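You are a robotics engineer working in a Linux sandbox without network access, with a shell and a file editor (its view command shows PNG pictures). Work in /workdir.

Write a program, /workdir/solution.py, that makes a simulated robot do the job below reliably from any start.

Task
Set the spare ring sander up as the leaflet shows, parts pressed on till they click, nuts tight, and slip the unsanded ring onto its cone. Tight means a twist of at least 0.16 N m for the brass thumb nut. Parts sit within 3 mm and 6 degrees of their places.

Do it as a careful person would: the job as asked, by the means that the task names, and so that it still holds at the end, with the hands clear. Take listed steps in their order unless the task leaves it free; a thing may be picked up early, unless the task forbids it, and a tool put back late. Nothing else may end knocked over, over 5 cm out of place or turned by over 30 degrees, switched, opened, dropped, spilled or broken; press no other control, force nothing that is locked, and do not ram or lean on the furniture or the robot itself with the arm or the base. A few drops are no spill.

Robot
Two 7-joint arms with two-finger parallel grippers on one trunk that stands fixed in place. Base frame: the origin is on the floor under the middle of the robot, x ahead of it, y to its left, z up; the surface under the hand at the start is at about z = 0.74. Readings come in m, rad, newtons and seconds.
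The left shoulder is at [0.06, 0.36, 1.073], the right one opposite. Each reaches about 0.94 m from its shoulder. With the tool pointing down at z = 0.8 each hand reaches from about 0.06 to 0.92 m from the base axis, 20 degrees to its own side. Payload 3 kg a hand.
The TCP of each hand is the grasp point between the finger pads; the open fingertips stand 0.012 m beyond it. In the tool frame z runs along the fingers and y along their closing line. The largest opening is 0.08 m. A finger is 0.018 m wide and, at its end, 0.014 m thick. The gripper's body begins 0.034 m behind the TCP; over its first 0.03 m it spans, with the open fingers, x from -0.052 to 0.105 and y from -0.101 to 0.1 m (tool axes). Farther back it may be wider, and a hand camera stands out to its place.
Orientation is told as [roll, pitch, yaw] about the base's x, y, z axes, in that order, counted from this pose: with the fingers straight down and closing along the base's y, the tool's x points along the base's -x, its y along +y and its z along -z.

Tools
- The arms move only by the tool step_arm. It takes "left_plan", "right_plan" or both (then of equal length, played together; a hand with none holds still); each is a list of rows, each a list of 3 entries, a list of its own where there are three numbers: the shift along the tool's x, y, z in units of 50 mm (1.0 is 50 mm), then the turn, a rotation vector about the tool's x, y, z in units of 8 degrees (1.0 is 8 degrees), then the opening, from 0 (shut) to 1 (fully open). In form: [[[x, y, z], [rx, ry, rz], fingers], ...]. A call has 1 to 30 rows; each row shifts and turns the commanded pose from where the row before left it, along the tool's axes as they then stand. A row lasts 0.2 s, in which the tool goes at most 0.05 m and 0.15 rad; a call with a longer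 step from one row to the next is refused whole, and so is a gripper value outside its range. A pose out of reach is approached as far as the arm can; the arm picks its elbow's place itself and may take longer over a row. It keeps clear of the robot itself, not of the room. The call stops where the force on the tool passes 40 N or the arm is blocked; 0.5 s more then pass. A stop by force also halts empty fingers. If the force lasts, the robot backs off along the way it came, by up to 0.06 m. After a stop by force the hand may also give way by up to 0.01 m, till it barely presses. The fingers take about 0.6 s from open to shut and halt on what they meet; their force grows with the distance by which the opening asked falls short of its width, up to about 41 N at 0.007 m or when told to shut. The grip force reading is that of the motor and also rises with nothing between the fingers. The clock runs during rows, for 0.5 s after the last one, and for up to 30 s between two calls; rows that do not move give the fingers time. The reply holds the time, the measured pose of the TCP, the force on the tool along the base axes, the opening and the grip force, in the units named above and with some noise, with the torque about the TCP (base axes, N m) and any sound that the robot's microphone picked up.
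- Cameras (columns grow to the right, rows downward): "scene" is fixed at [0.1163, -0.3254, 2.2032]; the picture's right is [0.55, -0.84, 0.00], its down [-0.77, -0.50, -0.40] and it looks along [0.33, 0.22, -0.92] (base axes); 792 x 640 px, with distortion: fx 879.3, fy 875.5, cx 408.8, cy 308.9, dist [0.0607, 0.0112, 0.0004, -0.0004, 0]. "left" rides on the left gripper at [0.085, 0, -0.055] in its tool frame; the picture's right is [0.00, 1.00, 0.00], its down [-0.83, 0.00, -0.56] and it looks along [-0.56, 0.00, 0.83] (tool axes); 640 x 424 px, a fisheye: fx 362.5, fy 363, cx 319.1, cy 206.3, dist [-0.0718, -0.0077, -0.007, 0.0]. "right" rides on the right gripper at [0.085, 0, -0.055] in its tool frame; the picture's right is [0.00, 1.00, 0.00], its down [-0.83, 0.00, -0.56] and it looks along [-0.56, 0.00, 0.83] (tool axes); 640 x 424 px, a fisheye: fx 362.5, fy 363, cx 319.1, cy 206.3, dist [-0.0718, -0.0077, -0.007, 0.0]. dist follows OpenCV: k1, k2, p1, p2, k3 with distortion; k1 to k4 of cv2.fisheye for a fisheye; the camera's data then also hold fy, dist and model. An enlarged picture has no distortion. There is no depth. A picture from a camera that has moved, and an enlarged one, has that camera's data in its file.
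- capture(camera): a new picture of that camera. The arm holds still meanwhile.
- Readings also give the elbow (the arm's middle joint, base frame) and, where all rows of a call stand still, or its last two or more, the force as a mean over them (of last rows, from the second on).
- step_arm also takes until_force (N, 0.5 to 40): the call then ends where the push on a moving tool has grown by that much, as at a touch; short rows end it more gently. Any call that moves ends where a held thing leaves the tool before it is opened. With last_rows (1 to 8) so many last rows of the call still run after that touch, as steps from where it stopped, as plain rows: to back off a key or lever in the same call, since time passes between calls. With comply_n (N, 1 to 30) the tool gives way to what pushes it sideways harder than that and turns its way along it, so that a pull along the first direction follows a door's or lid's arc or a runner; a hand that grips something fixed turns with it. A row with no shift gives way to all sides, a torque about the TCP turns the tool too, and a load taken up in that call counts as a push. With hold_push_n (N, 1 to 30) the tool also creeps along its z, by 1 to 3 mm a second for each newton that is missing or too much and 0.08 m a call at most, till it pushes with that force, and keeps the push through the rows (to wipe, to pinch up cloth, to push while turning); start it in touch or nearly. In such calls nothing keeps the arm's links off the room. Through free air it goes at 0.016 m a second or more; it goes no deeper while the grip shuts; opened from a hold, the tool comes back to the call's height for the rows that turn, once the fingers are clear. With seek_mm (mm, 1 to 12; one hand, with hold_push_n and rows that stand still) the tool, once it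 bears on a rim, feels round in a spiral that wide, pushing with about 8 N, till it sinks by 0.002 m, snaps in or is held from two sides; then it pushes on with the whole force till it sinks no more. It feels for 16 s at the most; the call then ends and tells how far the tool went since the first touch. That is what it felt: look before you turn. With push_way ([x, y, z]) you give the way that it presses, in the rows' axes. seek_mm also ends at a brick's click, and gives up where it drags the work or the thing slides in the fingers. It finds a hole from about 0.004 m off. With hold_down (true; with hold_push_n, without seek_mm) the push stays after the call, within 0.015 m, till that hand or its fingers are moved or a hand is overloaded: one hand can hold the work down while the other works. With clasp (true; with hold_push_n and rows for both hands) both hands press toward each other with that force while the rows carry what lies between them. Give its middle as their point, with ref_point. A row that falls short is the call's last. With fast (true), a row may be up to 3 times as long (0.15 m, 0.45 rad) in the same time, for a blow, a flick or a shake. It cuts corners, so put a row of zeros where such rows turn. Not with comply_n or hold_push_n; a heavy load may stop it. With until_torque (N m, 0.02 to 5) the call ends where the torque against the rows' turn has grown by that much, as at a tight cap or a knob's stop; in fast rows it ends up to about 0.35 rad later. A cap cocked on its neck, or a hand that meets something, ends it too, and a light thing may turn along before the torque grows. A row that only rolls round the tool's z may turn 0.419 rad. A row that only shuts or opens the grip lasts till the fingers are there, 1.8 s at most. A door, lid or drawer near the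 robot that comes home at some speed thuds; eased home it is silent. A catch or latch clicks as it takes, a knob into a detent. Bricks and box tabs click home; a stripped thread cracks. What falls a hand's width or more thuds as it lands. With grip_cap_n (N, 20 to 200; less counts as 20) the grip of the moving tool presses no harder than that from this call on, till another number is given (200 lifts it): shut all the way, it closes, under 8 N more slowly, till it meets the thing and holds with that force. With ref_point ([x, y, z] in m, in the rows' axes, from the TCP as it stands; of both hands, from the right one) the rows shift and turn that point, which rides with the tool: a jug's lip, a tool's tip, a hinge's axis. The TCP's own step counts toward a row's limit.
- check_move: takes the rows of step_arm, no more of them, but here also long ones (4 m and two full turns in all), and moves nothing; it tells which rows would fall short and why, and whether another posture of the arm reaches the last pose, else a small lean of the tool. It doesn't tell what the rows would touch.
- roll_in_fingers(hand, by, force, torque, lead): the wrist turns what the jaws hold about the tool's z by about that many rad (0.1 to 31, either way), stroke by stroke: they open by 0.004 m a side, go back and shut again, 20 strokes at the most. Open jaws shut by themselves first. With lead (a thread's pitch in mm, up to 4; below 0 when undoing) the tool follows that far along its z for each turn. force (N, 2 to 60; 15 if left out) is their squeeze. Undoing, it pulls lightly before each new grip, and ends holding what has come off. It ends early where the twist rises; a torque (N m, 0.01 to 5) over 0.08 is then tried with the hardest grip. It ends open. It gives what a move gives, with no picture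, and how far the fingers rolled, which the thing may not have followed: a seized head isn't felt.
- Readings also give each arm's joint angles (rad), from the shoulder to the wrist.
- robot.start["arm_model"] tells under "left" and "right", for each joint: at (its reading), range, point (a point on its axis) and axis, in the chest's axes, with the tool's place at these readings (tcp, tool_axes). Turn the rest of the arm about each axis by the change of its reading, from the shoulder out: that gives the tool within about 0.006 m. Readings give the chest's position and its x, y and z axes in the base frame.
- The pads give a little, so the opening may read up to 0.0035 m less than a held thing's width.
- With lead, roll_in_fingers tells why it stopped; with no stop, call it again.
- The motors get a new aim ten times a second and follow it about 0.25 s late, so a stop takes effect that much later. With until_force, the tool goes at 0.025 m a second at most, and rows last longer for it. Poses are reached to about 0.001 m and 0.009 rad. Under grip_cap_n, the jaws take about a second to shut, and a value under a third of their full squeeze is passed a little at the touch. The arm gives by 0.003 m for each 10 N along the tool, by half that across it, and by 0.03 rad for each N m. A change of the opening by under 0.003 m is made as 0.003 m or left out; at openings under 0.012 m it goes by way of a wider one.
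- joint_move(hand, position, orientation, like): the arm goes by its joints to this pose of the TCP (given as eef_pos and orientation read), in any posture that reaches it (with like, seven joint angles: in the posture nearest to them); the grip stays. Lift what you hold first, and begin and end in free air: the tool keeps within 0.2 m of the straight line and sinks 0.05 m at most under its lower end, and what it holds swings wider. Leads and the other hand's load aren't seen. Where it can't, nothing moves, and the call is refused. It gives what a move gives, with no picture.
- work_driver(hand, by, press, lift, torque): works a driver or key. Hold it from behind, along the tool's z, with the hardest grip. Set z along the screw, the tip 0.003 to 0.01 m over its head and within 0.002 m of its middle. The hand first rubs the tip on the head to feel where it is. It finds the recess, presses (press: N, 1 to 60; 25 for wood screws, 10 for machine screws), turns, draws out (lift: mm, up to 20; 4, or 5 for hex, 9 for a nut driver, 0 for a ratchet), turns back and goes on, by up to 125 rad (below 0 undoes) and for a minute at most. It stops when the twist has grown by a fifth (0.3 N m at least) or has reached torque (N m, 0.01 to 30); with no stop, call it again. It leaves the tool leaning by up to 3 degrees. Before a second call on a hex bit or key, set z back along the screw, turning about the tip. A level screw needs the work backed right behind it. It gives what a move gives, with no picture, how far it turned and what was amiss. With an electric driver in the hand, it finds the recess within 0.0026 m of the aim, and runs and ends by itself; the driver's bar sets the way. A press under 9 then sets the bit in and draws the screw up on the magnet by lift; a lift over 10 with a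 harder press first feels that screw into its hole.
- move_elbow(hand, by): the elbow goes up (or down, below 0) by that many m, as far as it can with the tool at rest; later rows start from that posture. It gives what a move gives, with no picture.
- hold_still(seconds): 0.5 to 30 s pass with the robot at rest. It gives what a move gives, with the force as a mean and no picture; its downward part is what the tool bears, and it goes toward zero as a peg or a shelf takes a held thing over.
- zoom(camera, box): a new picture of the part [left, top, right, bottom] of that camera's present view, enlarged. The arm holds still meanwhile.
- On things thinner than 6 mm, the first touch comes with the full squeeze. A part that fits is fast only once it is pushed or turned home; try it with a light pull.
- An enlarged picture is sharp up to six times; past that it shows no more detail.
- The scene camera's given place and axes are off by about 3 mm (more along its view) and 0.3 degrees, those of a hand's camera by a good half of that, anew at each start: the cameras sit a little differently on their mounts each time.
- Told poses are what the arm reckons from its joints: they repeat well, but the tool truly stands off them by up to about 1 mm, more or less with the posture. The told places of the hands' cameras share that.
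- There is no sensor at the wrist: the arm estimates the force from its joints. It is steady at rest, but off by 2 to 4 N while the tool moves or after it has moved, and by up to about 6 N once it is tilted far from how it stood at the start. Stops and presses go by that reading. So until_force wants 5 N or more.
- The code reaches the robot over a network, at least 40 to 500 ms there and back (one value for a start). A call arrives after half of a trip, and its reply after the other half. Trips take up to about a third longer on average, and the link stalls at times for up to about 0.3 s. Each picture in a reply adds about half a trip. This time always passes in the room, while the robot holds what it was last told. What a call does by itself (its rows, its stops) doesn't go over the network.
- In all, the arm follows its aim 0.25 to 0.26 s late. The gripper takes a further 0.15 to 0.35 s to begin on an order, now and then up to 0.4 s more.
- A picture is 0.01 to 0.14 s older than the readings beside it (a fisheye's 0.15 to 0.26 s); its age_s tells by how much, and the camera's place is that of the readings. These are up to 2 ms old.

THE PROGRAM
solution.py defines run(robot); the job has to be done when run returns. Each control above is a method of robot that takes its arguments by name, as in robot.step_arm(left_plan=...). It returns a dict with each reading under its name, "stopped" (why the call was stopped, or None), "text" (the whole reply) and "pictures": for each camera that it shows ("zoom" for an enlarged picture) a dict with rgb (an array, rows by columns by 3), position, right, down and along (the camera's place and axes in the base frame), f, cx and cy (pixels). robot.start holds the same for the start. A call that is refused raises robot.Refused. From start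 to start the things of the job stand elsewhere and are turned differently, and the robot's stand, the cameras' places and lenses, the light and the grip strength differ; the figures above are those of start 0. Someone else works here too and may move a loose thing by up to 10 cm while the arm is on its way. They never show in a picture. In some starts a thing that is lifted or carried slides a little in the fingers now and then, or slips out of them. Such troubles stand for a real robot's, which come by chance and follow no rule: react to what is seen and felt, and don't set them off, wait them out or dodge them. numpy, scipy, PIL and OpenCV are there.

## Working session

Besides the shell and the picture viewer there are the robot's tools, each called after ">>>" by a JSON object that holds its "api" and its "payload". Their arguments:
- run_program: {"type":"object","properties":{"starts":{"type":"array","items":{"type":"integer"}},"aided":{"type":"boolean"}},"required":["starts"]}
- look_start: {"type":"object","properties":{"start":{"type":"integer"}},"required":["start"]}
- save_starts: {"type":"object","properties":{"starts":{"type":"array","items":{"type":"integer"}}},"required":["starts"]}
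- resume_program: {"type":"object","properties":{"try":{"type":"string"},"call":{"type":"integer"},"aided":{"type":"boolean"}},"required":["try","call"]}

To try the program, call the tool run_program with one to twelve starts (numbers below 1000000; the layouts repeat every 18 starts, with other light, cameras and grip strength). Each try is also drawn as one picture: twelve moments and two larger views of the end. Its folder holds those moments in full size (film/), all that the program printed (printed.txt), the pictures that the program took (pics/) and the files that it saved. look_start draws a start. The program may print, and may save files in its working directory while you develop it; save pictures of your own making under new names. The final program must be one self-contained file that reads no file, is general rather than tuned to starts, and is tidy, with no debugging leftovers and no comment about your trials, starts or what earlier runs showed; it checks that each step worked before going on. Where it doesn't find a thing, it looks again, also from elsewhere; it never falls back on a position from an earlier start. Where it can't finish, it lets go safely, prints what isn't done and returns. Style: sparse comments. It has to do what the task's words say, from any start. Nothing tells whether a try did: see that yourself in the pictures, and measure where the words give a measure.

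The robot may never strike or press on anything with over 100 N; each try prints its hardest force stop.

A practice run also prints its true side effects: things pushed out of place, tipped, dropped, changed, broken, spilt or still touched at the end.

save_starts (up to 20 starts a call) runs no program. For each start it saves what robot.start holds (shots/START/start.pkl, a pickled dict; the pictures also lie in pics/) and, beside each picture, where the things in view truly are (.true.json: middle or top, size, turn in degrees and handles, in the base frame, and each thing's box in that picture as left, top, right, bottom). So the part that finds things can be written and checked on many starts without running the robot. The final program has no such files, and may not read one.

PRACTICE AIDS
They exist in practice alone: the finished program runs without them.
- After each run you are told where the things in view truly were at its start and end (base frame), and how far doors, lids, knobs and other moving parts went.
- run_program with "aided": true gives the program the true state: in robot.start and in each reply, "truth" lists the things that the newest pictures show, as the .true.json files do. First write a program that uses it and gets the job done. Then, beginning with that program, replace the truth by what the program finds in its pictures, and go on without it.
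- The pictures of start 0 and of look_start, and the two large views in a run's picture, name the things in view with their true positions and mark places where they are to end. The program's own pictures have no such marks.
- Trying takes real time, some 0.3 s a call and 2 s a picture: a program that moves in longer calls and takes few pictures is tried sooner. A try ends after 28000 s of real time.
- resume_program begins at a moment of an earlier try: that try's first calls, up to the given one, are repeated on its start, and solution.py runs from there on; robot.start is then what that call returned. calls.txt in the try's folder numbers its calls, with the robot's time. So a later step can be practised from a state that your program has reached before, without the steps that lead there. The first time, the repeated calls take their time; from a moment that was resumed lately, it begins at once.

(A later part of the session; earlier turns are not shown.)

```bash
cd /workdir && cat src/a_core.py src/b_models.py
```

```text
"""Sets the spare ring sander up as its leaflet shows and slips the unsanded ring onto the cone."""
import itertools

import cv2
import numpy as np
from scipy.spatial.transform import Rotation

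MM = 0.001
DEG = np.pi / 180
X, Y, Z = np.eye(3)
DOWN = np.diag([-1.0, 1.0, -1.0])
RANDOM = np.random.default_rng(0)


# ---------------------------------------------------------------- poses

def turn(vector):
    return Rotation.from_rotvec(np.array(vector, float)).as_matrix()


def turn_of(matrix):
    return Rotation.from_matrix(np.array(matrix[..., :3, :3])).as_rotvec()


def pose(point=(0, 0, 0), axes=np.eye(3)):
    point, axes = np.asarray(point, float), np.asarray(axes, float)
    out = np.zeros(np.broadcast_shapes(point.shape[:-1], axes.shape[:-2]) + (4, 4))
    out[..., :3, :3], out[..., :3, 3], out[..., 3, 3] = axes, point, 1
    return out


def shifted(frame, by):
    return pose(by) @ frame


def nudge(six):
    return pose(six[:3], turn(six[3:6]))


def apply(frame, points):
    return points @ np.swapaxes(frame[..., :3, :3], -1, -2) + frame[..., None, :3, 3]


def unit(vector):
    return vector / (np.linalg.norm(vector, axis=-1, keepdims=True) + 1e-12)


def swing(start, end):
    """The shortest rotation vector that takes one direction to another."""
    axis = np.cross(start, end)
    return unit(axis) * np.arctan2(np.linalg.norm(axis, axis=-1), (start * end).sum(-1))[..., None]


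inverse = np.linalg.inv
length = np.linalg.norm


# ---------------------------------------------------------------- shapes

class Shape:
    """A profile of (radius, height) corners, anticlockwise, swept round a core rectangle; all in mm.

    With no core it is a turned part. A corner's third number rounds it or, below 0, bevels it."""

    def __init__(self, corners, core=(0, 0), at=(0, 0, 0), axes=np.eye(3), seen=True):
        profile, self.sharp = [], []
        for k, (*corner, ease) in enumerate((*corner, 0)[:3] for corner in corners):
            back, on = (unit(np.subtract(corners[j][:2], corner)) for j in (k - 1, (k + 1) % len(corners)))
            for angle in np.linspace(0, np.pi / 2, 5 if ease > 0 else 2 if ease else 1):
                profile.append(corner + abs(ease) * (back * (1 - np.sin(angle)) + on * (1 - np.cos(angle))))
                self.sharp.append(ease <= 0)
        self.profile, self.core = np.array(profile) * MM, np.array(core) * MM
        self.frame, self.seen = pose(np.array(at) * MM, axes), seen
        self.inner = self.profile[:, 0] <= -self.core.min()
        radius, (low, high) = self.profile[:, 0].max(), np.sort(self.profile[:, 1])[[0, -1]]
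        middle = apply(self.frame, np.array([[0, 0, (low + high) / 2]]))[0]
        half = np.abs(axes) @ np.r_[self.core + radius, (high - low) / 2]
        self.low, self.high = middle - half, middle + half

    def distance(self, points):
        local = (points - self.frame[:3, 3]) @ self.frame[:3, :3]
        off = np.abs(local[..., :2]) - self.core
        radius = np.hypot(*np.moveaxis(np.maximum(off, 0), -1, 0)) + np.minimum(off.max(-1), 0)
        height = local[..., 2]
        nearest, inside = np.full(height.shape, np.inf), np.zeros(height.shape, bool)
        for k, (r, h) in enumerate(self.profile):
            if self.inner[k] and self.inner[k - 1]:
                continue
            dr, dh = self.profile[k - 1] - (r, h)
            a, b = radius - r, height - h
            along = np.clip((a * dr + b * dh) / (dr * dr + dh * dh), 0, 1)
            nearest = np.minimum(nearest, (a - along * dr) ** 2 + (b - along * dh) ** 2)
            if dh:
                inside ^= ((b >= 0) != (b >= dh)) & (a < b * dr / dh)
        return np.where(inside, -1, 1) * np.sqrt(nearest)

    def outline(self, radius, step):
        """Points of the core's rim and their outward normals, about `step` apart at that radius."""
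        bases, normals = [], []
        corners = self.core * [(1, 1), (-1, 1), (-1, -1), (1, -1)]
        for k in range(4):
            count = int(np.ceil(max(radius, 0) * np.pi / 2 / step))
            angle = (k + (np.arange(count) + 0.5) / max(count, 1)) * np.pi / 2
            side = corners[(k + 1) % 4] - corners[k]
            share = (np.arange(n := int(np.ceil(length(side) / step))) + 0.5) / max(n, 1)
            angle = np.r_[angle, np.full(n, (k + 1) * np.pi / 2)]
            bases.append(corners[k] + np.r_[np.zeros(count), share][:, None] * side)
            normals.append(np.c_[np.cos(angle), np.sin(angle)])
        return np.vstack(bases), np.vstack(normals)

    def skin(self, step):
        points = []
        for k in range(len(self.profile)):
            if not (self.inner[k] and self.inner[k - 1]):
                count = int(np.ceil(length(self.profile[k] - self.profile[k - 1]) / step))
                for radius, height in np.linspace(self.profile[k], self.profile[k - 1], count, endpoint=False):
                    if radius >= 0 and radius + self.core.max() > 0:
                        bases, normals = self.outline(radius, step)
                        points.append(np.c_[bases + radius * normals, np.full(len(bases), height)])
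        return apply(self.frame, np.vstack(points))

    def edges(self, eye, step):
        """Points and tangents of the creases, and of the contours seen from `eye`."""
        eye = (eye - self.frame[:3, 3]) @ self.frame[:3, :3]

        def facing(k, bases, normals):
            (r0, h0), (r1, h1) = self.profile[k - 1], self.profile[k % len(self.profile)]
            return (h1 - h0) * ((normals * (bases - eye[:2])).sum(1) + r0) - (r1 - r0) * (h0 - eye[2])

        found = []
        fine_bases, fine_normals = self.outline(0.02, 0.0012)
        for k in np.flatnonzero(~self.inner):
            (r0, h0), (r1, h1) = self.profile[k - 1], self.profile[k]
            bases, normals = self.outline(r1, step)
            keep = self.sharp[k] | (facing(k, bases, normals) * facing(k + 1, bases, normals) < 0)
            level = np.ones(keep.sum())
            found.append((np.c_[(bases + r1 * normals)[keep], h1 * level],
                          np.c_[normals[keep, ::-1] * (-1, 1), 0 * level]))
            if not self.inner[k - 1]:
                side = facing(k, fine_bases, fine_normals)
                for i in np.flatnonzero(side * np.roll(side, 1) < 0):
                    share = side[i] / (side[i] - side[i - 1])
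                    normal = unit(fine_normals[i] + share * (fine_normals[i - 1] - fine_normals[i]))
                    found.append(line(np.r_[fine_bases[i] + r0 * normal, h0],
                                      np.r_[fine_bases[i] + r1 * normal, h1], step))
        points, tangents = (np.vstack(each) for each in zip(*found))
        return apply(self.frame, points), tangents @ self.frame[:3, :3].T


class Lines:
    """Edges, as chains of points in mm, of something whose body is not modelled."""
    seen, low, high = True, np.full(3, np.inf), np.full(3, -np.inf)

    def __init__(self, *chains):
        self.chains = [np.array(chain, float) * MM for chain in chains]

    def skin(self, step):
        return np.zeros((0, 3))

    def edges(self, eye, step):
        found = [line(*ends, step) for chain in self.chains for ends in zip(chain, chain[1:])]
        return tuple(np.vstack(each) for each in zip(*found))


def line(start, end, step):
    count = max(1, round(length(end - start) / step))
    share = (np.arange(count)[:, None] + 0.5) / count
    return start + share * (end - start), np.tile(unit(end - start), (count, 1))


def block(one, other, corner=0.0, top=0.0, bottom=0.0, **more):
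    x, y, z = np.abs(np.subtract(one, other)) / 2
    return Shape([(-x - y, -z), (corner, -z, bottom), (corner, z, top), (-x - y, z)],
                 (x - corner, y - corner), np.add(one, other) / 2, **more)


def tube(radius, bore, width, bevel=0.6, bore_bevel=0.8):
    half = width / 2
    return Shape([(bore, -half, -bore_bevel), (radius, -half, -bevel), (radius, half, -bevel), (bore, half, -bore_bevel)])


def circle(middle, radius):
    return [np.add(middle, (radius * np.cos(angle), radius * np.sin(angle), 0)) for angle in np.arange(21) * 18 * DEG]


def skin(shapes, step):
    return np.vstack([shape.skin(step) for shape in shapes])


def distance(shapes, frame, points, within=0.03):
    """Distance of points from shapes that stand at `frame`; beyond `within` it is not worked out."""
    local = (points.reshape(-1, 3) - frame[:3, 3]) @ frame[:3, :3]
    out = np.full(len(local), within)
    low, high = local.min(0, initial=np.inf) - within, local.max(0, initial=-np.inf) + within
    for shape in shapes:
        if (shape.low < high).all() and (shape.high > low).all():
            near = ((local > shape.low - within) & (local < shape.high + within)).all(1)
            if near.any():
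                out[near] = np.minimum(out[near], shape.distance(local[near]))
    return out.reshape(points.shape[:-1])


# ---------------------------------------------------------------- the things

BOTH = (-1, 1)
ALONG_Y = turn(-X * np.pi / 2)
AXIS = dict(at=(0, 0, 88), axes=ALONG_Y)

# The motor's frame lies on the bench under its middle; the long shaft points along +y.
STUDS = [Shape([(0, 162), (2.95, 162), (2.95, 217, -0.8), (0, 217)], at=(0, 36.5 * s, 0)) for s in BOTH]
TOP = [block((-25, -57, 140), (25, 57, 162), 1, 1),
       Shape([(0, 162), (3, 162), (3, 168.4, 0.8), (0, 168.4, 0.8)], (13.5, 20.3)),
       *(block((-3, 7.5 * s, 161), (3, 12.6 * s, 162.2)) for s in BOTH), *STUDS]
HUBS = Shape([(0, -94.7), (26.4, -94.7, 1.5), (26.4, 94.7, 1.5), (0, 94.7)], **AXIS)
SHAFT = [HUBS, Shape([(0, 94.7), (11, 94.7), (11, 111), (5.96, 111), (5.96, 183, -2), (0, 183)], **AXIS)]
STUB = [HUBS, Shape([(0, -121), (8, -121, -1.25), (8, -94.7), (0, -94.7)], **AXIS)]
BRACKETS = [block((64 * s, 73 * t - 195, 0), corner, 0.5, 0.5) for s in BOTH for t in BOTH
            for corner in ((58 * s, 52 * t - 195, 8), (39.5 * s, 79 * t - 195, 8))]
CASING = [Shape([(0, -88), (27, -88), (46, -81), (58, -70), (65, -55), (65, 55), (58, 70), (46, 81), (27, 88), (0, 88)],
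                seen=False, **AXIS),
          *(Shape([(0, -69), (9, -69), (9, 69), (0, 69)], at=(51 * s, 0, 88 + 51 * t), axes=ALONG_Y, seen=False)
            for s in BOTH for t in BOTH),
          block((-55, -50, 0), (55, 50, 40), seen=False), block((-69, -26, 70), (-60, 26, 106), seen=False),
          block((-63.6, -58.2, 0), (63.6, 58.2, 8.4), 2, 2), block((55, -27, 62), (91.4, 27, 116), 3, 3)]
MOTOR = [*CASING, *TOP, *SHAFT, STUB[1], *BRACKETS]
RACK = [block((-212.5, -412, 0), (-137.5, 350, 8)),
        *(block((-175 - x, y - half, 8), (-175 + x, y + half, 14)) for x, y, half in (
            (22, 305, 14.5), (18, 245, 9.5), (21, 180, 11.5), (18, 120, 9.5), (16, 55, 11.5), (14.5, -27, 13),
            (12, -119, 4), (16.5, -192, 6), (12, -260, 4), (17, -325, 9), (14, -380, 10.5)))]
# The wall, and the end of the bench where another job stands.
KEEP_OFF = [block((290, -900, 0), (400, 1200, 900)), block((-80, 555, 0), (90, 1200, 140)),
            block((80, 535, 0), (290, 1200, 275))]

# A leaflet's frame lies in the middle of its front foot.
LEAFLET = [block((54, -225, -40), (107, 225, 277), axes=turn(Y * 27 * DEG)), block((50, -225, 0), (300, 225, 90))]
LEAFLET_RIM = [Lines([(135, -210, 265), (0, -210, 0), (0, 210, 0), (135, 210, 265)])]

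HAND = [block((22, -13, -80), (110, 13, -45)), block((-22, -102, -64), (22, 102, -34)),
        block((-32, -102, -107), (32, 102, -64)), block((-52, -16, -77), (-22, 16, -41)),
        block((-25, -88, -147), (25, 88, -110)), Shape([(0, -160), (44, -160), (44, -107), (0, -107)])]
PAD = [block((-9, 0, -5), (9, 14.5, 12))]
FINGER = [*PAD, block((-10.5, 10, -34), (10.5, 26, -20)),
          block((-10.5, 5.6, -22), (10.5, 19.6, -5), axes=turn(X * 31 * DEG))]


def finger_frames(gap):
    return [pose(Y * gap / 2), pose(-Y * gap / 2, turn(Z * np.pi))]


def pad_lines(gap):
    chains = [[(8.78, 2, 10.4), (8.78, 13.8, 10.4)], [(8.78, 2, -4.83), (8.78, 9, -4.83)],
              [(8.78, 9.47, 9.9), (8.78, 9.47, -4.3)], [(8.78, 14.35, 9.7), (8.78, 14.35, -4.1)],
              [(-8.78, 2, -4.83), (-8.78, 6.5, -4.83)]]
    return [Lines(*((chain + Y * gap / MM / 2) * (1, s, 1) for chain in chains for s in BOTH))]


HAND_SKIN = np.r_[skin(HAND[:2], 11 * MM), skin(HAND[2:], 16 * MM)]
HAND_SKIN = HAND_SKIN[distance(HAND, np.eye(4), HAND_SKIN + Z * 0.5 * MM) > -0.1 * MM]
PAD_SKIN, FINGER_SKIN = skin(PAD, 4 * MM), skin(FINGER[1:], 8 * MM)
FINGER_ROOM = np.r_[np.full(len(PAD_SKIN), 1.0 * MM), np.full(len(FINGER_SKIN), 2 * MM)]
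HAND_ROOM = np.r_[FINGER_ROOM, FINGER_ROOM, np.full(len(HAND_SKIN), 4 * MM)]
SPARE = 10 * MM
PAD_FACE = np.array([(x, 0, z) for x in np.linspace(-8, 8, 9) for z in np.linspace(-4, 10, 8)]) * MM
PAD_CORNERS = np.array([(9 * s * MM, 14 * t * MM, 12 * MM, 1) for s in BOTH for t in BOTH])
HAND_CORNERS = np.array([(x, y, shape.high[2], 1) for shape in HAND[:4]
                         for x in (shape.low[0], shape.high[0]) for y in (shape.low[1], shape.high[1])])


def hand_points(gap):
    return np.vstack([*(apply(frame, np.r_[PAD_SKIN, FINGER_SKIN]) for frame in finger_frames(gap)), HAND_SKIN])


def hand_solids(hand, gap):
    """What hides things from the hand's own camera."""
    return [(HAND[1:2], hand), *((FINGER, hand @ frame) for frame in finger_frames(gap))]


# Colours against the bench's wood: log brightness, log red/green, log blue/green; then their spreads.
BLACK = (-0.15, -0.22, 0.18), (0.45, 0.08, 0.1)
GREY = (0.5, -0.19, 0.12), (0.3, 0.06, 0.07)
STEEL = (0.7, -0.18, 0.12), (0.6, 0.09, 0.1)
WHITE = (0.88, -0.18, 0.1), (0.35, 0.07, 0.08)
RED = (-0.08, 0.33, 0.11), (0.5, 0.12, 0.12)
BRASS = (0.1, 0.0, -0.7), (0.9, 0.25, 0.3)
BLUE = (0.35, -0.38, 0.21), (0.4, 0.07, 0.08)
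GREEN = (0.45, -0.28, 0.12), (0.45, 0.045, 0.06)

SPINS = [Z * angle * DEG for angle in range(0, 360, 15)]
HALF_TURNS = [Z * 0, Z * np.pi]
FLAT, ON_EDGE, ON_SIDE, UPSET = Z * 0, Y * np.pi / 2, X * np.pi / 2, X * np.pi


class Kind:
    """A sort of part. `holds` are (middle, closing axis, width) in mm, `twins` the turns that leave it alike,
    `rests` the turns in which it can lie, the handiest first; turned by `reverse` it fits as well; set down
    turned by `rocks`, it still comes to rest."""

    def __init__(self, name, shapes, colour, holds, twins=SPINS, rests=(ON_EDGE, FLAT), reverse=None, squeeze=200,
                 rocks=()):
        self.name, self.shapes, self.colour, self.reverse, self.squeeze = name, shapes, colour, reverse, squeeze
        self.rocks = turn([FLAT, *rocks])
        self.points = skin(shapes, 6 * MM)
        self.twins = pose(axes=turn(twins))
        self.round = twins is SPINS
        self.rests = turn(rests)
        found = []
        for middle, closing, width in holds:
            level = np.c_[np.cross(closing, np.roll(closing, 1)), closing, np.roll(closing, 1)]
            axes = turn(np.arange(0, 360, 5)[:, None] * DEG * closing) @ level
            grips = np.vstack([pose((middle - axes @ (side, 0, depth)) * MM, axes)
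                               for side in (0, 4, -4, 7, -7) for depth in (2.5, 6, 8.5, 10)])
            gaps = distance(shapes, np.eye(4), apply(grips, PAD_FACE + Y * width / 2 * MM), 2 * MM)
            touch = np.clip(1 - gaps / (1.5 * MM), 0, 1).mean(1)
            found.append((grips, np.full(len(grips), width * MM), touch))
        grips, widths, touch = (np.concatenate(each) for each in zip(*found))
        firm = touch > 0.35 * touch.max()
        self.grips, self.widths, self.costs = grips[firm], widths[firm], 3 * (1 - touch[firm] / touch.max()) ** 2

    def standing(self, axes, place):
        return pose(place - Z * (self.points @ axes[2]).min(), axes)

    def lying(self, frame, level):
        """The frame in which it comes to rest on the bench from this one."""
        ups = np.vstack([self.twins[:, :3, :3] @ rest[2] for rest in self.rests]) @ frame[:3, :3].T
        if self.round:
            ups = np.array([rest[2, 2] * frame[:3, 2] + length(rest[2, :2]) * unit(Z - frame[2, 2] * frame[:3, 2])
                            for rest in self.rests])
        return self.standing(turn(swing(ups[ups[:, 2].argmax()], Z)) @ frame[:3, :3], np.r_[frame[:2, 3], level])

    def set_down(self, rest, place):
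        """The frames in which it may be let go to lie in that rest, and their costs."""
        twins = turn(HALF_TURNS if self.round else [FLAT])
        options = [(self.standing(turn(Z * yaw * DEG) @ rest @ rock @ twin, place), 0.3 * (k > 0))
                   for k, rock in enumerate(self.rocks) for twin in twins for yaw in range(0, 360, 30)]
        return (np.array(each) for each in zip(*options))


def disc(name, colour, radius, *sizes):
    return Kind(name, [tube(radius, *sizes)], colour, [((0, 0, 0), Y, 2 * radius)], reverse=UPSET)


CAPACITOR = Kind('capacitor', [block((-13, -20, -16), (13, 20, 16), 1.5, 1.5, 1.5)], BLACK,
                 [(middle, closing * s, width) for s in BOTH for middle, closing, width in (
                     ((0, 0, 0), X, 26), ((0, 0, 7), X, 26), ((0, 0, 0), Z, 32), ((-5, 0, 0), Z, 32), ((0, 0, 0), Y, 40),
                     *(((6.5 * t, 0, 13 * u), Y, 40) for t in BOTH for u in BOTH),
                     *(((0, 14 * t, 13), X, 26) for t in BOTH))],
                 [FLAT], (FLAT, ON_EDGE, -ON_EDGE, ON_SIDE, -ON_SIDE, UPSET), reverse=Z * np.pi,
                 rocks=[Y * 10 * DEG, Y * -10 * DEG])
COVER = Kind('capacitor cover',
             [Shape([(9.8, -21), (12.3, -21), (12.3, 21, 7), (-60, 21), (-60, 18.5), (9.8, 18.5)], (11.1, 41.7)),
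              Lines(*(circle((0, 36.5 * s, 21), 3.7) for s in BOTH))], GREY,
             [((0, 0, height), X * s, 46.8) for s in BOTH for height in (6, -8)] + [((0, 0, 0), Z * s, 42) for s in BOTH],
             HALF_TURNS, (FLAT, ON_EDGE, -ON_EDGE, UPSET))
NUT = Kind('thumb nut', [Shape([(3.3, -8), (5.3, -8), (5.3, -1.3), (12, -1.3), (12, 8, -0.62), (3.3, 8, -0.85)])],
           BRASS, [((0, 0, 3), Y, 24)], rests=(FLAT, ON_EDGE / 2, ON_EDGE, UPSET))
FLANGE = disc('flange', STEEL, 16.95, 6.34, 10.05)
DRUM = disc('emery drum', RED, 26.9, 6.34, 20)
FELT = disc('felt wheel', WHITE, 23.94, 6.34, 14)
COLLAR = disc('locking collar', BLACK, 12.95, 6.22, 14)
PAN = Kind('dust pan',
           [Shape([(-120, -18), (11, -18, 5), (11, 18, 0.8), (8.2, 18, 0.8), (8.2, -15.5, 3), (-120, -15.5)], (44, 59))],
           BLUE, [(middle, closing * s, 2.8) for s in BOTH for t in BOTH
                  for middle, closing in (((53.6 * t, 0, 8), X), ((0, 68.6 * t, 8), Y))], HALF_TURNS, [FLAT])
TAPER = Kind('steel taper',
             [Shape([(8, -67.5, -0.5), (11.6, -67.5, -0.5), (11.6, -45), (11.6, -37.5, 2), (1.55, 67.5), (0, 67.5),
                     (0, -43), (8, -43)])], STEEL, [((0, 0, height), Y, 23) for height in (-50, -44)], rests=[Y * 95 * DEG])
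CONE = Kind('sandpaper cone',
            [Shape([(11.36, -55), (13, -55), (11.9, -42.4), (13.9, -42.4), (13.9, -37), (11.4, -37), (3.06, 55), (0, 55),
                    (0, 52), (1.6, 52)])], RED, [((0, 0, -42), Y, 27)], rests=[Y * 96.5 * DEG], squeeze=20)
CLAMP = disc('clamp ring', BRASS, 14.32, 11.53, 9, 0.6, 0.47)
RING = disc('unsanded ring', STEEL, 11.17, 9.66, 12.05, 0.33, 0.35)


class Seat:
    """Where a part goes, in the motor's frame and in mm: it enters along -`way` over the last `depth`, and a click
    fit stops `detent` short till it is pressed. `site` is what it is aimed at, `pocket` its place in the rack,
    `fork` the opening that bears on its back, `aside` the side from which it has to come."""

    def __init__(self, kind, middle, way, depth, site, pocket=None, detent=0, fork=None, aside=(0, 0, 0)):
        self.kind, self.way, self.depth, self.site, self.detent = kind, way, depth * MM, site, detent * MM
        self.frame = pose(np.array(middle) * MM, turn(swing(Z, way)))
        self.pocket = pocket and pose(np.array((-175, *pocket)) * MM, self.frame[:3, :3])
        self.fork, self.aside = fork, np.array(aside) * MM


SEATS = [Seat(CAPACITOR, (0, 0, 178), Z, 6.3, TOP, detent=5, fork=0),
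         Seat(COVER, (0, 0, 183), Z, 54.5, TOP),
         Seat(NUT, (0, 36.5, 218), Z, 7, STUDS),
         Seat(NUT, (0, -36.5, 218), Z, 7, STUDS),
         Seat(FLANGE, (0, 116, 88), Y, 72, SHAFT, (245, 24.8), fork=16),
         Seat(DRUM, (0, 131, 88), Y, 62, SHAFT, (305, 34.6), fork=16),
         Seat(FELT, (0, 148, 88), Y, 42, SHAFT, (180, 31.7), fork=16),
         Seat(FLANGE, (0, 160, 88), Y, 28, SHAFT, (120, 24.8), fork=16),
         Seat(COLLAR, (0, 174, 88), Y, 16, SHAFT, (55, 21), detent=1.5, fork=14),
         Seat(PAN, (0, -195, 18), Z, 8.3, BRACKETS, aside=(0, -16, 0)),
         Seat(TAPER, (0, -166, 88), -Y, 22.3, STUB, (-77.5, 19.6), detent=2, fork=0),
         Seat(CONE, (0, -189, 88), -Y, 99.5, STUB, (-230, 21), detent=1.5, fork=0),
         Seat(CLAMP, (0, -156.5, 88), -Y, 92, STUB, (-325, 22), detent=2, fork=24),
         Seat(RING, (0, -176.5, 88), -Y, 73.5, STUB, (-380, 19), fork=20)]
```

```bash
cd /workdir && cat src/c_vision.py src/d_arm.py
```

```text
# ---------------------------------------------------------------- pictures

CAMERA = pose((0.085, 0, -0.055), np.c_[Y, (-0.8267, 0, -0.5627), (-0.5627, 0, 0.8267)])
BLUR = 0.15


class Picture:
    def __init__(self, data):
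        self.rgb = np.asarray(data['rgb'], np.float32)
        self.told = pose(data['position'], Rotation.from_matrix(
            np.c_[data['right'], data['down'], data['along']]).as_matrix())
        self.focal = np.array([data['f'], data.get('fy', data['f'])])
        self.centre = np.array([data['cx'], data['cy']])
        self.fisheye = data['dist'] if data.get('model') == 'fisheye' else None
        self.frame = self.told
        self.hiders = []

    def project(self, points):
        """Pixels of points given in the camera's axes."""
        flat, depth = points[..., :2], points[..., 2:]
        if self.fisheye is None:
            return flat / np.maximum(depth, 1e-4) * self.focal + self.centre
        angle = np.arctan2(length(flat, axis=-1, keepdims=True), depth)
        angle = np.minimum(angle, 1.2)
        bent = angle * (1 + sum(k * angle ** (2 * i + 2) for i, k in enumerate(self.fisheye)))
        return unit(flat) * bent * self.focal + self.centre

    def pixels(self, points):
        return self.project(apply(inverse(self.frame), points))

    def holds(self, pixels, margin=3):
        return ((pixels > margin) & (pixels < np.array(self.rgb.shape[1::-1]) - 1 - margin)).all(-1)

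    def colours(self, pixels, image=None):
        pixels = pixels.astype(np.float32)
        return cv2.remap(self.rgb if image is None else image, pixels[..., 0], pixels[..., 1],
                         cv2.INTER_LINEAR, borderMode=cv2.BORDER_REPLICATE)

    def likeness(self, colour):
        """How much each pixel looks like that colour, from 0 to 1."""
        light = np.log(cv2.GaussianBlur(self.rgb, (0, 0), 0.8) + 6)
        tints = np.dstack([light.mean(2), light[..., 0] - light[..., 1], light[..., 2] - light[..., 1]])
        warmth = tints[..., 1] - tints[..., 2]
        low, high = np.percentile(warmth, (65, 95))
        wood = np.median(tints[(warmth >= low) & (warmth <= high)], axis=0)
        return (1 / (1 + (((tints - wood - colour[0]) / colour[1]) ** 2).sum(2) ** 2 / 4)).astype(np.float32)

    def uncovered(self, solids):
        """1 at the pixels that none of the solids covers."""
        free = np.ones(self.rgb.shape[:2], np.float32)
        for shapes, frame in [*solids, *self.hiders]:
            points = apply(inverse(self.frame) @ frame, skin(shapes, 5 * MM))
            pixels = self.project(points)
            shown = self.holds(pixels, -60) & (points[:, 2] > 0.01)
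            for pixel, span in zip(pixels[shown], length(points[shown], axis=1)):
                cv2.circle(free, pixel.astype(int).tolist(), int(1 + 4 * MM * self.focal[0] / span), 0, -1)
        return free


def spot(views, half, low, high, yaws, cell=3 * MM):
    """Patches of that half size on the level plane between two corners: (score, place, yaw), best first.
    `views` are (picture, likeness, uncovered)."""
    rim = 12 * MM
    pad = int(length(half + rim) / cell) + 1
    xs, ys = (np.arange(-pad, (high[k] - low[k]) / cell + pad) * cell + low[k] for k in (0, 1))
    grid = np.stack(np.broadcast_arrays(xs[:, None], ys, low[2]), -1)
    met, seen = np.zeros((2, *grid.shape[:2]), np.float32)
    for picture, likeness, free in views:
        pixels = picture.pixels(grid)
        steep = unit(picture.frame[:3, 3] - grid)[..., 2]
        weight = picture.holds(pixels) * picture.colours(pixels, free) * steep ** 4
        met, seen = met + weight * picture.colours(pixels, likeness), seen + weight
    share = (met / (seen + 0.02)).astype(np.float32)
    around = np.stack(np.meshgrid(*[np.arange(-pad, pad + 1) * cell] * 2, indexing='ij'), -1)
    scores = []
    for yaw in yaws:
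        beyond = (np.abs(around @ turn(Z * yaw)[:2, :2]) - half).max(-1)
        inside, outside = beyond < 0, (beyond > cell) & (beyond < rim + cell)
        scores.append(cv2.filter2D(share, -1, inside / inside.sum() - outside / outside.sum())[pad:-pad, pad:-pad])
    best = np.max(scores, axis=0)
    size = 2 * int(max(half) / cell) + 5
    peaks = np.argwhere((best >= cv2.dilate(best, np.ones((size, size)))) & (best > 0.12))
    found = [(best[i, j], grid[i + pad, j + pad], yaws[np.argmax([score[i, j] for score in scores])]) for i, j in peaks]
    return sorted(found, key=lambda each: -each[0])


def label_upright(picture, frame):
    """The capacitor's frame, turned so that its print, if in view, stands upright on the -x face."""
    def print_shown(frame):
        if unit(picture.frame[:3, 3] - frame[:3, 3]) @ frame[:3, 0] > -0.3:
            return 0
        face = np.stack(np.broadcast_arrays(-13, np.linspace(-11, 11, 60), np.linspace(6.5, 10.5, 8)[:, None]), -1) * MM
        upper, lower = (np.log(picture.colours(picture.pixels(apply(frame, face * (1, 1, s)))).mean(2) + 6).std()
                        for s in (1, -1))
        return upper - 2 * lower

    options = [frame @ pose(axes=turn(axis * np.pi)) for axis in (0 * X, X, Y, Z)]
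    best = max(options, key=print_shown)
    return best if print_shown(best) > 0.1 else frame


def in_view(points, eye, solids, margin):
    """Which points no solid hides from `eye`, or comes within `margin` of hiding."""
    ways, spans = unit(eye - points), length(eye - points, axis=1)
    gone, clear = np.full(len(points), 0.6 * MM), np.ones(len(points), bool)
    while (going := np.flatnonzero(clear & (gone < np.minimum(spans, 0.25)))).size:
        ahead = points[going] + ways[going] * gone[going, None]
        room = np.full(len(going), 0.03)
        for shapes, frame in solids:
            room = np.minimum(room, distance(shapes, frame, ahead))
        clear[going] = room > np.minimum(margin, 0.1 * gone[going] - 0.2 * MM)
        gone[going] += np.maximum(room + 0.5 * MM, np.minimum(0.4 * gone[going], 2 * MM))
    return clear


class Sight:
    """A solid in a picture; `place` gives its frame and the camera's from the unknowns of a fit."""

    def __init__(self, picture, shapes, place, hiders=(), step=1.5 * MM):
        self.picture, self.shapes, self.place, self.step = picture, shapes, place, step
        self.hiders = [*hiders, *picture.hiders]

    def edges(self, frame, camera):
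        eye = (inverse(frame) @ camera)[:3, 3]
        found = [shape.edges(eye, self.step) for shape in self.shapes if shape.seen]
        points, tangents = (np.vstack(each) for each in zip(*found))
        keep = self.picture.holds(self.picture.project(apply(inverse(camera) @ frame, points)))
        keep[keep] = in_view(points[keep], eye, [(self.shapes, np.eye(4))], -0.00015)
        keep[keep] = in_view(apply(frame, points[keep]), camera[:3, 3], self.hiders, 0.001)
        self.keep = keep  #DEV
        return points[keep], tangents[keep]

    def measure(self, unknowns, spread):
        """For each edge point: its motion per unknown, and the offsets (m) and strengths of edges near it."""
        def pixels(points, values):
            frame, camera = self.place(values)
            return self.picture.project(apply(inverse(camera) @ frame, points))

        frame, camera = self.place(unknowns)
        points, tangents = self.edges(frame, camera)
        if not len(points):
            return np.zeros((0, len(unknowns))), np.zeros((0, 6)), np.zeros((0, 6)), np.zeros(0)
        at = pixels(points, unknowns)
        along = unit(pixels(points + 1e-4 * tangents, unknowns) - at)
        across = along[:, ::-1] * (1, -1)
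        pixel = length(apply(frame, points) - camera[:3, 3], axis=1) / self.picture.focal[0]
        motion = np.zeros((len(points), len(unknowns)))
        for k in np.flatnonzero(spread):
            moved = pixels(points, unknowns + 1e-5 * (np.arange(len(unknowns)) == k)) - at
            motion[:, k] = (moved * across).sum(1) * pixel / 1e-5
        reach = int(np.clip(2.5 * np.median(length(motion * spread, axis=1) / pixel), 12, 200))
        steps = np.arange(-reach, reach + 1)
        strips = sum(self.picture.colours((at + side * along)[:, None] + steps[:, None] * across[:, None])
                     for side in (-3, -1.5, 0, 1.5, 3)) / 5
        strips = cv2.GaussianBlur(np.sqrt(strips + 8) * 16, (7, 1), 1.0)
        change = (strips[:, 2:] - strips[:, :-2]) / 2
        grey = change.mean(2)
        slope = np.sqrt(grey ** 2 + 3 * ((change - grey[..., None]) ** 2).sum(2))
        before, here, after = slope[:, :-2], slope[:, 1:-1], slope[:, 2:]
        peaks = np.where((here > before) & (here >= after), here ** 2 / (here ** 2 + 4), 0)
        offsets = steps[2:-2] + 0.5 * (after - before) / np.maximum(2 * here - before - after, 1e-6)
        best = np.argsort(-peaks * (1 - 0.3 * np.abs(steps[2:-2]) / reach), axis=1)[:, :6]
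        offsets, peaks = (np.take_along_axis(each, best, 1) for each in (offsets, peaks))
        return motion, np.clip(offsets, -reach, reach) * pixel[:, None], peaks, pixel


def fit(sights, sigma, rounds=3):
    """The unknowns that lay the solids' edges on those of the pictures, and the share of edges met."""
    sigma = np.array(sigma, float)
    stiffness = np.maximum(sigma, 1e-9) ** -2.0
    unknowns, spread = np.zeros(len(sigma)), sigma
    for stage in range(rounds + 1):
        motion, offsets, strengths, pixel = (
            np.concatenate(each) for each in zip(*(sight.measure(unknowns, spread) for sight in sights)))
        if len(motion) < 12:
            return unknowns, 0.0
        wander, fine = np.median(length(motion * spread, axis=1)), np.maximum(0.12 * MM, 1.2 * pixel)

        def best(steps, slack, count, every=1):
            miss = ((steps @ motion[::every].T)[..., None] - offsets[::every]) / slack[::every, None]
            met = (strengths[::every] / (1 + miss.astype(np.float32) ** 2)).max(2).mean(1)
            return steps[np.argsort(0.004 * (unknowns + steps) ** 2 @ stiffness - met)[:count]]

        steps = np.zeros((1, len(sigma)))
        if stage < rounds:
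            trials = RANDOM.normal(size=(1200, len(sigma))) * spread
            steps = np.r_[steps, best(trials, np.maximum(0.2 * wander, pixel), 20, len(motion) // 200 + 1)]
        for loose in np.geomspace(max(1, 0.3 * wander / np.median(fine)), 1, 7):
            miss = offsets - (steps @ motion.T)[..., None]
            trust = strengths / (1 + (miss / (loose * fine[:, None])) ** 2) ** 2
            pick = trust.argmax(2)[..., None]
            miss, trust = (np.take_along_axis(each, pick, 2)[..., 0] for each in (miss, trust))
            weight = trust / (loose * fine) ** 2 * min(1, 40 * len(sights) / len(motion))
            steps += np.linalg.solve(motion.T * weight[:, None] @ motion + np.diag(stiffness),
                                     ((weight * miss) @ motion - (unknowns + steps) * stiffness)[..., None])[..., 0]
        step = best(steps, 1.5 * fine, 1)[0]
        unknowns, spread = unknowns + step, spread * 0.4
    miss = (offsets - (motion @ step)[:, None]) / np.maximum(0.35 * MM, 1.5 * pixel)[:, None]
    return unknowns, float((strengths * (np.abs(miss) < 1)).max(1).mean())


def locate(pictures, shapes, frame, sigma, about=None, hiders=(), step=1.5 * MM):
    """Fits a solid near `frame`; sigma gives its freedom in mm and degrees along and round the axes of `about`.

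    Its size is left a little free, as edges never lie quite where they seem to."""
    about = pose(frame[:3, 3]) if about is None else about
    rest = inverse(about) @ frame
    points = skin(shapes, 0.02)
    middle, half = (points.mean(0), np.ptp(points, axis=0) / 2) if len(points) else (0 * Z, np.ones(3))

    def place(values):
        swell = values[6:] / half
        return about @ nudge(values) @ rest @ pose(-middle * swell, np.diag(1 + swell))

    def sight(picture):
        return Sight(picture, shapes, lambda values: (place(values), picture.frame), hiders, step)

    values, share = fit([sight(picture) for picture in pictures], np.r_[sigma, [BLUR] * 3] * np.repeat([MM, DEG, MM], 3))
    audit(pictures, shapes, about @ nudge(values) @ rest, values, share, sigma)  #DEV
    return about @ nudge(values) @ rest, share


# ---------------------------------------------------------------- arms

UPPER_ARM, FOREARM, FOREARM_SLANT = 0.3266, 0.3928, 12.1 * DEG
FULL_GAP = 0.08
SHOULDER = np.array([0.06, 0.36, 1.073])


class Trouble(Exception):
    """A step has not worked."""


def posture(side, hands):
    """Wrist and elbow with the elbow up, and the least room (rad, or 2 cm of reach) left to a limit of the arm."""
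    way, shoulder = hands[..., :3, 2], SHOULDER * (1, side, 1)
    wrist = flange = hands[..., :3, 3] - 0.207 * way
    for _ in range(5):
        span = length(wrist - shoulder, axis=-1, keepdims=True)
        ahead = (wrist - shoulder) / span
        up = unit(Z - ahead * ahead[..., 2:])
        bend = np.arccos(np.clip((span ** 2 + FOREARM ** 2 - UPPER_ARM ** 2) / (2 * span * FOREARM), -1, 1))
        fore = ahead * np.cos(bend + FOREARM_SLANT) - up * np.sin(bend + FOREARM_SLANT)
        out = unit(fore - way * (fore * way).sum(-1, keepdims=True))
        wrist = flange - 0.088 * out
    elbow = wrist - FOREARM * (ahead * np.cos(bend) - up * np.sin(bend))
    twist = np.arccos(np.clip((unit(np.cross(way, fore)) * np.cross(ahead, up)).sum(-1), -1, 1))
    pitch = np.arccos(np.clip((fore * way).sum(-1), -1, 1))
    back = -hands[..., :3, 0]
    roll = side * np.arctan2((np.cross(back, out) * way).sum(-1), (back * out).sum(-1))
    roll = (roll + 0.785 + np.pi) % (2 * np.pi) - np.pi
    stretch = (UPPER_ARM + FOREARM - length(wrist - shoulder, axis=-1)) / 0.02
    return wrist, elbow, np.min([stretch, 2.0 - twist, 2.5 * (pitch - 0.17), 3.0 - pitch, 2.8 - np.abs(roll)], axis=0)


def leaning(yaw, tilt):
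    return turn(Z * yaw) @ DOWN @ turn(Y * tilt)


def glide(start, end, long_way=False, stride=0.04):
    """Poses from one to the other on a straight line, the lean and the yaw changing evenly."""
    leans = [swing(-Z, frame[:3, 2]) for frame in (start, end)]
    yaws = [turn_of(turn(-lean) @ frame[:3, :3] @ DOWN)[2] for lean, frame in zip(leans, (start, end))]
    spin = (yaws[1] - yaws[0] + np.pi) % (2 * np.pi) - np.pi
    spin -= long_way * np.sign(spin) * 2 * np.pi
    shift = end[:3, 3] - start[:3, 3]
    count = int(max(length(shift) / stride, np.hypot(spin, length(leans[1] - leans[0])) / 0.12)) + 1
    share = np.arange(1, count + 1)[:, None] / count
    axes = turn(leans[0] + share * (leans[1] - leans[0])) @ turn(Z * (yaws[0] + share * spin)) @ DOWN
    return pose(start[:3, 3] + share * shift, axes)


def apart(one, other):
    """Distance and angle between two frames."""
    return length(one[:3, 3] - other[:3, 3]), length(turn_of(one[:3, :3].T @ other[:3, :3]))


class Arm:
    def __init__(self, robot, name):
        self.robot, self.name, self.side = robot, name, 1 if name == 'left' else -1
        self.shoulder, self.lens = SHOULDER * (1, self.side, 1), Picture(robot.start['pictures'][name])
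        self.eye, self.gap, self.clicks = CAMERA, FULL_GAP, 0
        self.load, self.grip, self.width = None, None, 0
        self.read(robot.start)
        self.aim = self.pose

    def listen(self, reply):
        sounds = ' '.join(line for line in reply['text'].splitlines() if 'heard' in line)
        self.clicks += sounds.count('snap') - sounds.count('pop')

    def read(self, reply):
        axes = Rotation.from_euler('xyz', reply[self.name + '_orientation']).as_matrix() @ DOWN
        self.pose = pose(reply[self.name + '_eef_pos'], axes)
        self.opening, self.force = reply[self.name + '_opening'], np.array(reply[self.name + '_ft_force'])
        self.listen(reply)
        trace(self, reply)  #DEV
        if self.load and self.opening < 0.4 * self.width:
            self.load.hint, self.load, self.aim = self.pose[:3, 3], None, self.pose
            raise Trouble('it slipped out of the fingers')
        return reply['stopped']

    def follow(self, poses, pace=0.048, rest=0, **options):
        """Moves through the poses at `pace` a row; gives the reason if it was stopped.

        Rows count from the commanded pose, `aim`, and are taken to 0.1 mm."""
        rows, aims = [], [self.aim]
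        for there in [*poses, *[None] * rest]:
            there = aims[-1] if there is None else there
            shift, angle = apart(aims[-1], there)
            for left in range(int(max(shift / pace, angle / 0.147)) + 1, 0, -1):
                step = inverse(aims[-1]) @ there
                step = np.r_[np.round(step[:3, 3] / left, 4), np.round(turn_of(step) / left, 3)]
                rows.append([(step[:3] / 0.05).tolist(), (step[3:] / (8 * DEG)).tolist(), self.gap / FULL_GAP])
                aims.append(aims[-1] @ nudge(step))
        for first in range(0, len(rows), 30):
            stopped = self.read(self.robot.step_arm(**{self.name + '_plan': rows[first:first + 30]}, **options))
            if stopped:
                self.aim = self.pose
                return stopped
        self.aim = aims[-1]
        if not options and apart(aims[0], self.aim)[0] > 0.02:
            off = inverse(self.aim) @ self.pose
            astray = length(off[:3, 3]) > 1.6 * MM or length(turn_of(off)) > 1.2 * DEG
            log('off', (self.pose - self.aim)[:3, 3] / MM, length(turn_of(off)) / DEG, to='log.txt' if astray else 'calls.log')  #DEV
            self.aim = self.aim @ nudge(np.r_[off[:3, 3], turn_of(off)] * (1 if astray else 0.3))
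        return None

    def move(self, poses, pace=0.048, **options):
        stopped = self.follow(poses, pace, **options)
        if stopped:
            raise Trouble(f'the {self.name} arm was stopped: {stopped}')

    def set_gap(self, gap, **options):
        self.gap = min(gap, FULL_GAP)
        self.follow([], rest=1, **options)

    def approach(self, goal, force, pace=1.5 * MM):
        """Goes toward `goal`, giving way sideways, until it is resisted with `force` or something clicks;
        gives the distance left."""
        way, clicks, left = unit((goal - self.aim)[:3, 3]), self.clicks, np.inf
        for _ in range(6):
            stopped = self.follow([goal], pace, rest=2, until_force=force)
            before, left = left, (goal - self.pose)[:3, 3] @ way
            log('approach left', left / MM, 'side', ((self.pose - goal)[:3, 3] + way * left) / MM, 'of', force, 'F', self.force, bool(stopped))  #DEV
            if stopped and 'as much as was asked' in stopped:
                self.aim = shifted(goal, -way * left)
            if not stopped or self.clicks > clicks or before - left < MM:
                break
            goal = pose(self.pose[:3, 3] + way * left, goal[:3, :3])
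        return left

    def push(self, way, force, travel, aside=0 * Z):
        """Pushes along `way`, harder by steps up to `force`, until something clicks or gives by `travel`.

        The arm yields least toward its shoulder, so the aim is steered to keep the push straight; the tool is
        led onto the line that runs `aside` from where it begins."""
        clicks, idle, start = self.clicks, self.force, self.pose[:3, 3]
        out = unit(start - self.shoulder)
        give = (0.55 * np.eye(3) - 0.33 * np.outer(out, out)) * MM
        for wanted in (*range(7, force - 1, 4), force, force, force):
            off = start + aside - self.pose[:3, 3]
            step = give @ (wanted * way + self.force - idle) * 0.85 + (off - way * (off @ way)) * 0.6
            stopped = self.follow([shifted(self.aim, step)], 1.2 * MM, rest=3)
            log('push', wanted, 'F', self.force - idle, 'went', (self.pose[:3, 3] - start) / MM, 'aim', (self.aim - self.pose)[:3, 3] / MM)  #DEV
            if stopped or self.clicks > clicks or (self.pose[:3, 3] - start) @ way > travel:
                break
        self.follow([pose(self.pose[:3, 3], self.aim[:3, :3])], 4 * MM, rest=2)

    def feel(self, way):
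        """Feels round for the opening while pushing along `way`."""
        self.follow([], rest=3, hold_push_n=10, seek_mm=3, push_way=(way @ self.pose[:3, :3]).tolist())
        self.aim = self.pose

    def picture(self, reply, key):
        picture = Picture(reply['pictures'][key])
        picture.hand = picture.told @ inverse(CAMERA)
        picture.frame = picture.hand @ self.eye
        picture.hiders = hand_solids(picture.hand, self.opening)
        if self.load:
            picture.hiders.append((self.load.kind.shapes, picture.hand @ inverse(self.grip)))
        self.listen(reply)
        trace_picture(self, reply, picture)  #DEV
        return picture

    def capture(self):
        return self.picture(self.robot.capture(camera=self.name), self.name)

    def zoom(self, points, margin=6 * MM):
        """An enlarged picture of these points."""
        points = apply(inverse(self.pose @ self.eye), points)
        size = np.array(self.lens.rgb.shape[1::-1])
        pixels = np.clip(self.lens.project(points), 0, size)
        low, high = pixels.min(0), pixels.max(0)
        half = np.clip((high - low).max() / 2 + margin * self.lens.focal[0] / length(points.mean(0)), 40, 205)
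        middle = np.clip((low + high) / 2, half, size - half).astype(int)
        box = np.r_[middle - int(half), middle + int(half)].tolist()
        return self.picture(self.robot.zoom(camera=self.name, box=box), 'zoom')

    def calibrate(self):
        """Finds how the camera sits on the hand, from the edges of the finger pads."""
        sights = []
        for gap in (0.024, FULL_GAP):
            self.set_gap(gap)
            self.follow([], rest=1)
            lines = pad_lines(self.opening)
            points = apply(self.pose, np.vstack(lines[0].chains))
            for group in (points,) if gap < FULL_GAP else np.split(points.reshape(-1, 2, 2, 3), 2, axis=1):
                picture = self.zoom(group.reshape(-1, 3))
                picture.hiders = []
                sights.append(Sight(picture, lines, lambda six: (np.eye(4), CAMERA @ nudge(six)), step=0.7 * MM))
        six, share = max((fit(sights, [1.8 * MM, 1.8 * MM, 3 * MM] + [0.2 * DEG] * 3) for _ in range(4)),
                         key=lambda each: each[1])
        log('eye', self.name, np.round(six * 1000, 1), round(share, 2))  #DEV
        if share > 0.7:
            self.eye = CAMERA @ nudge(six)
```

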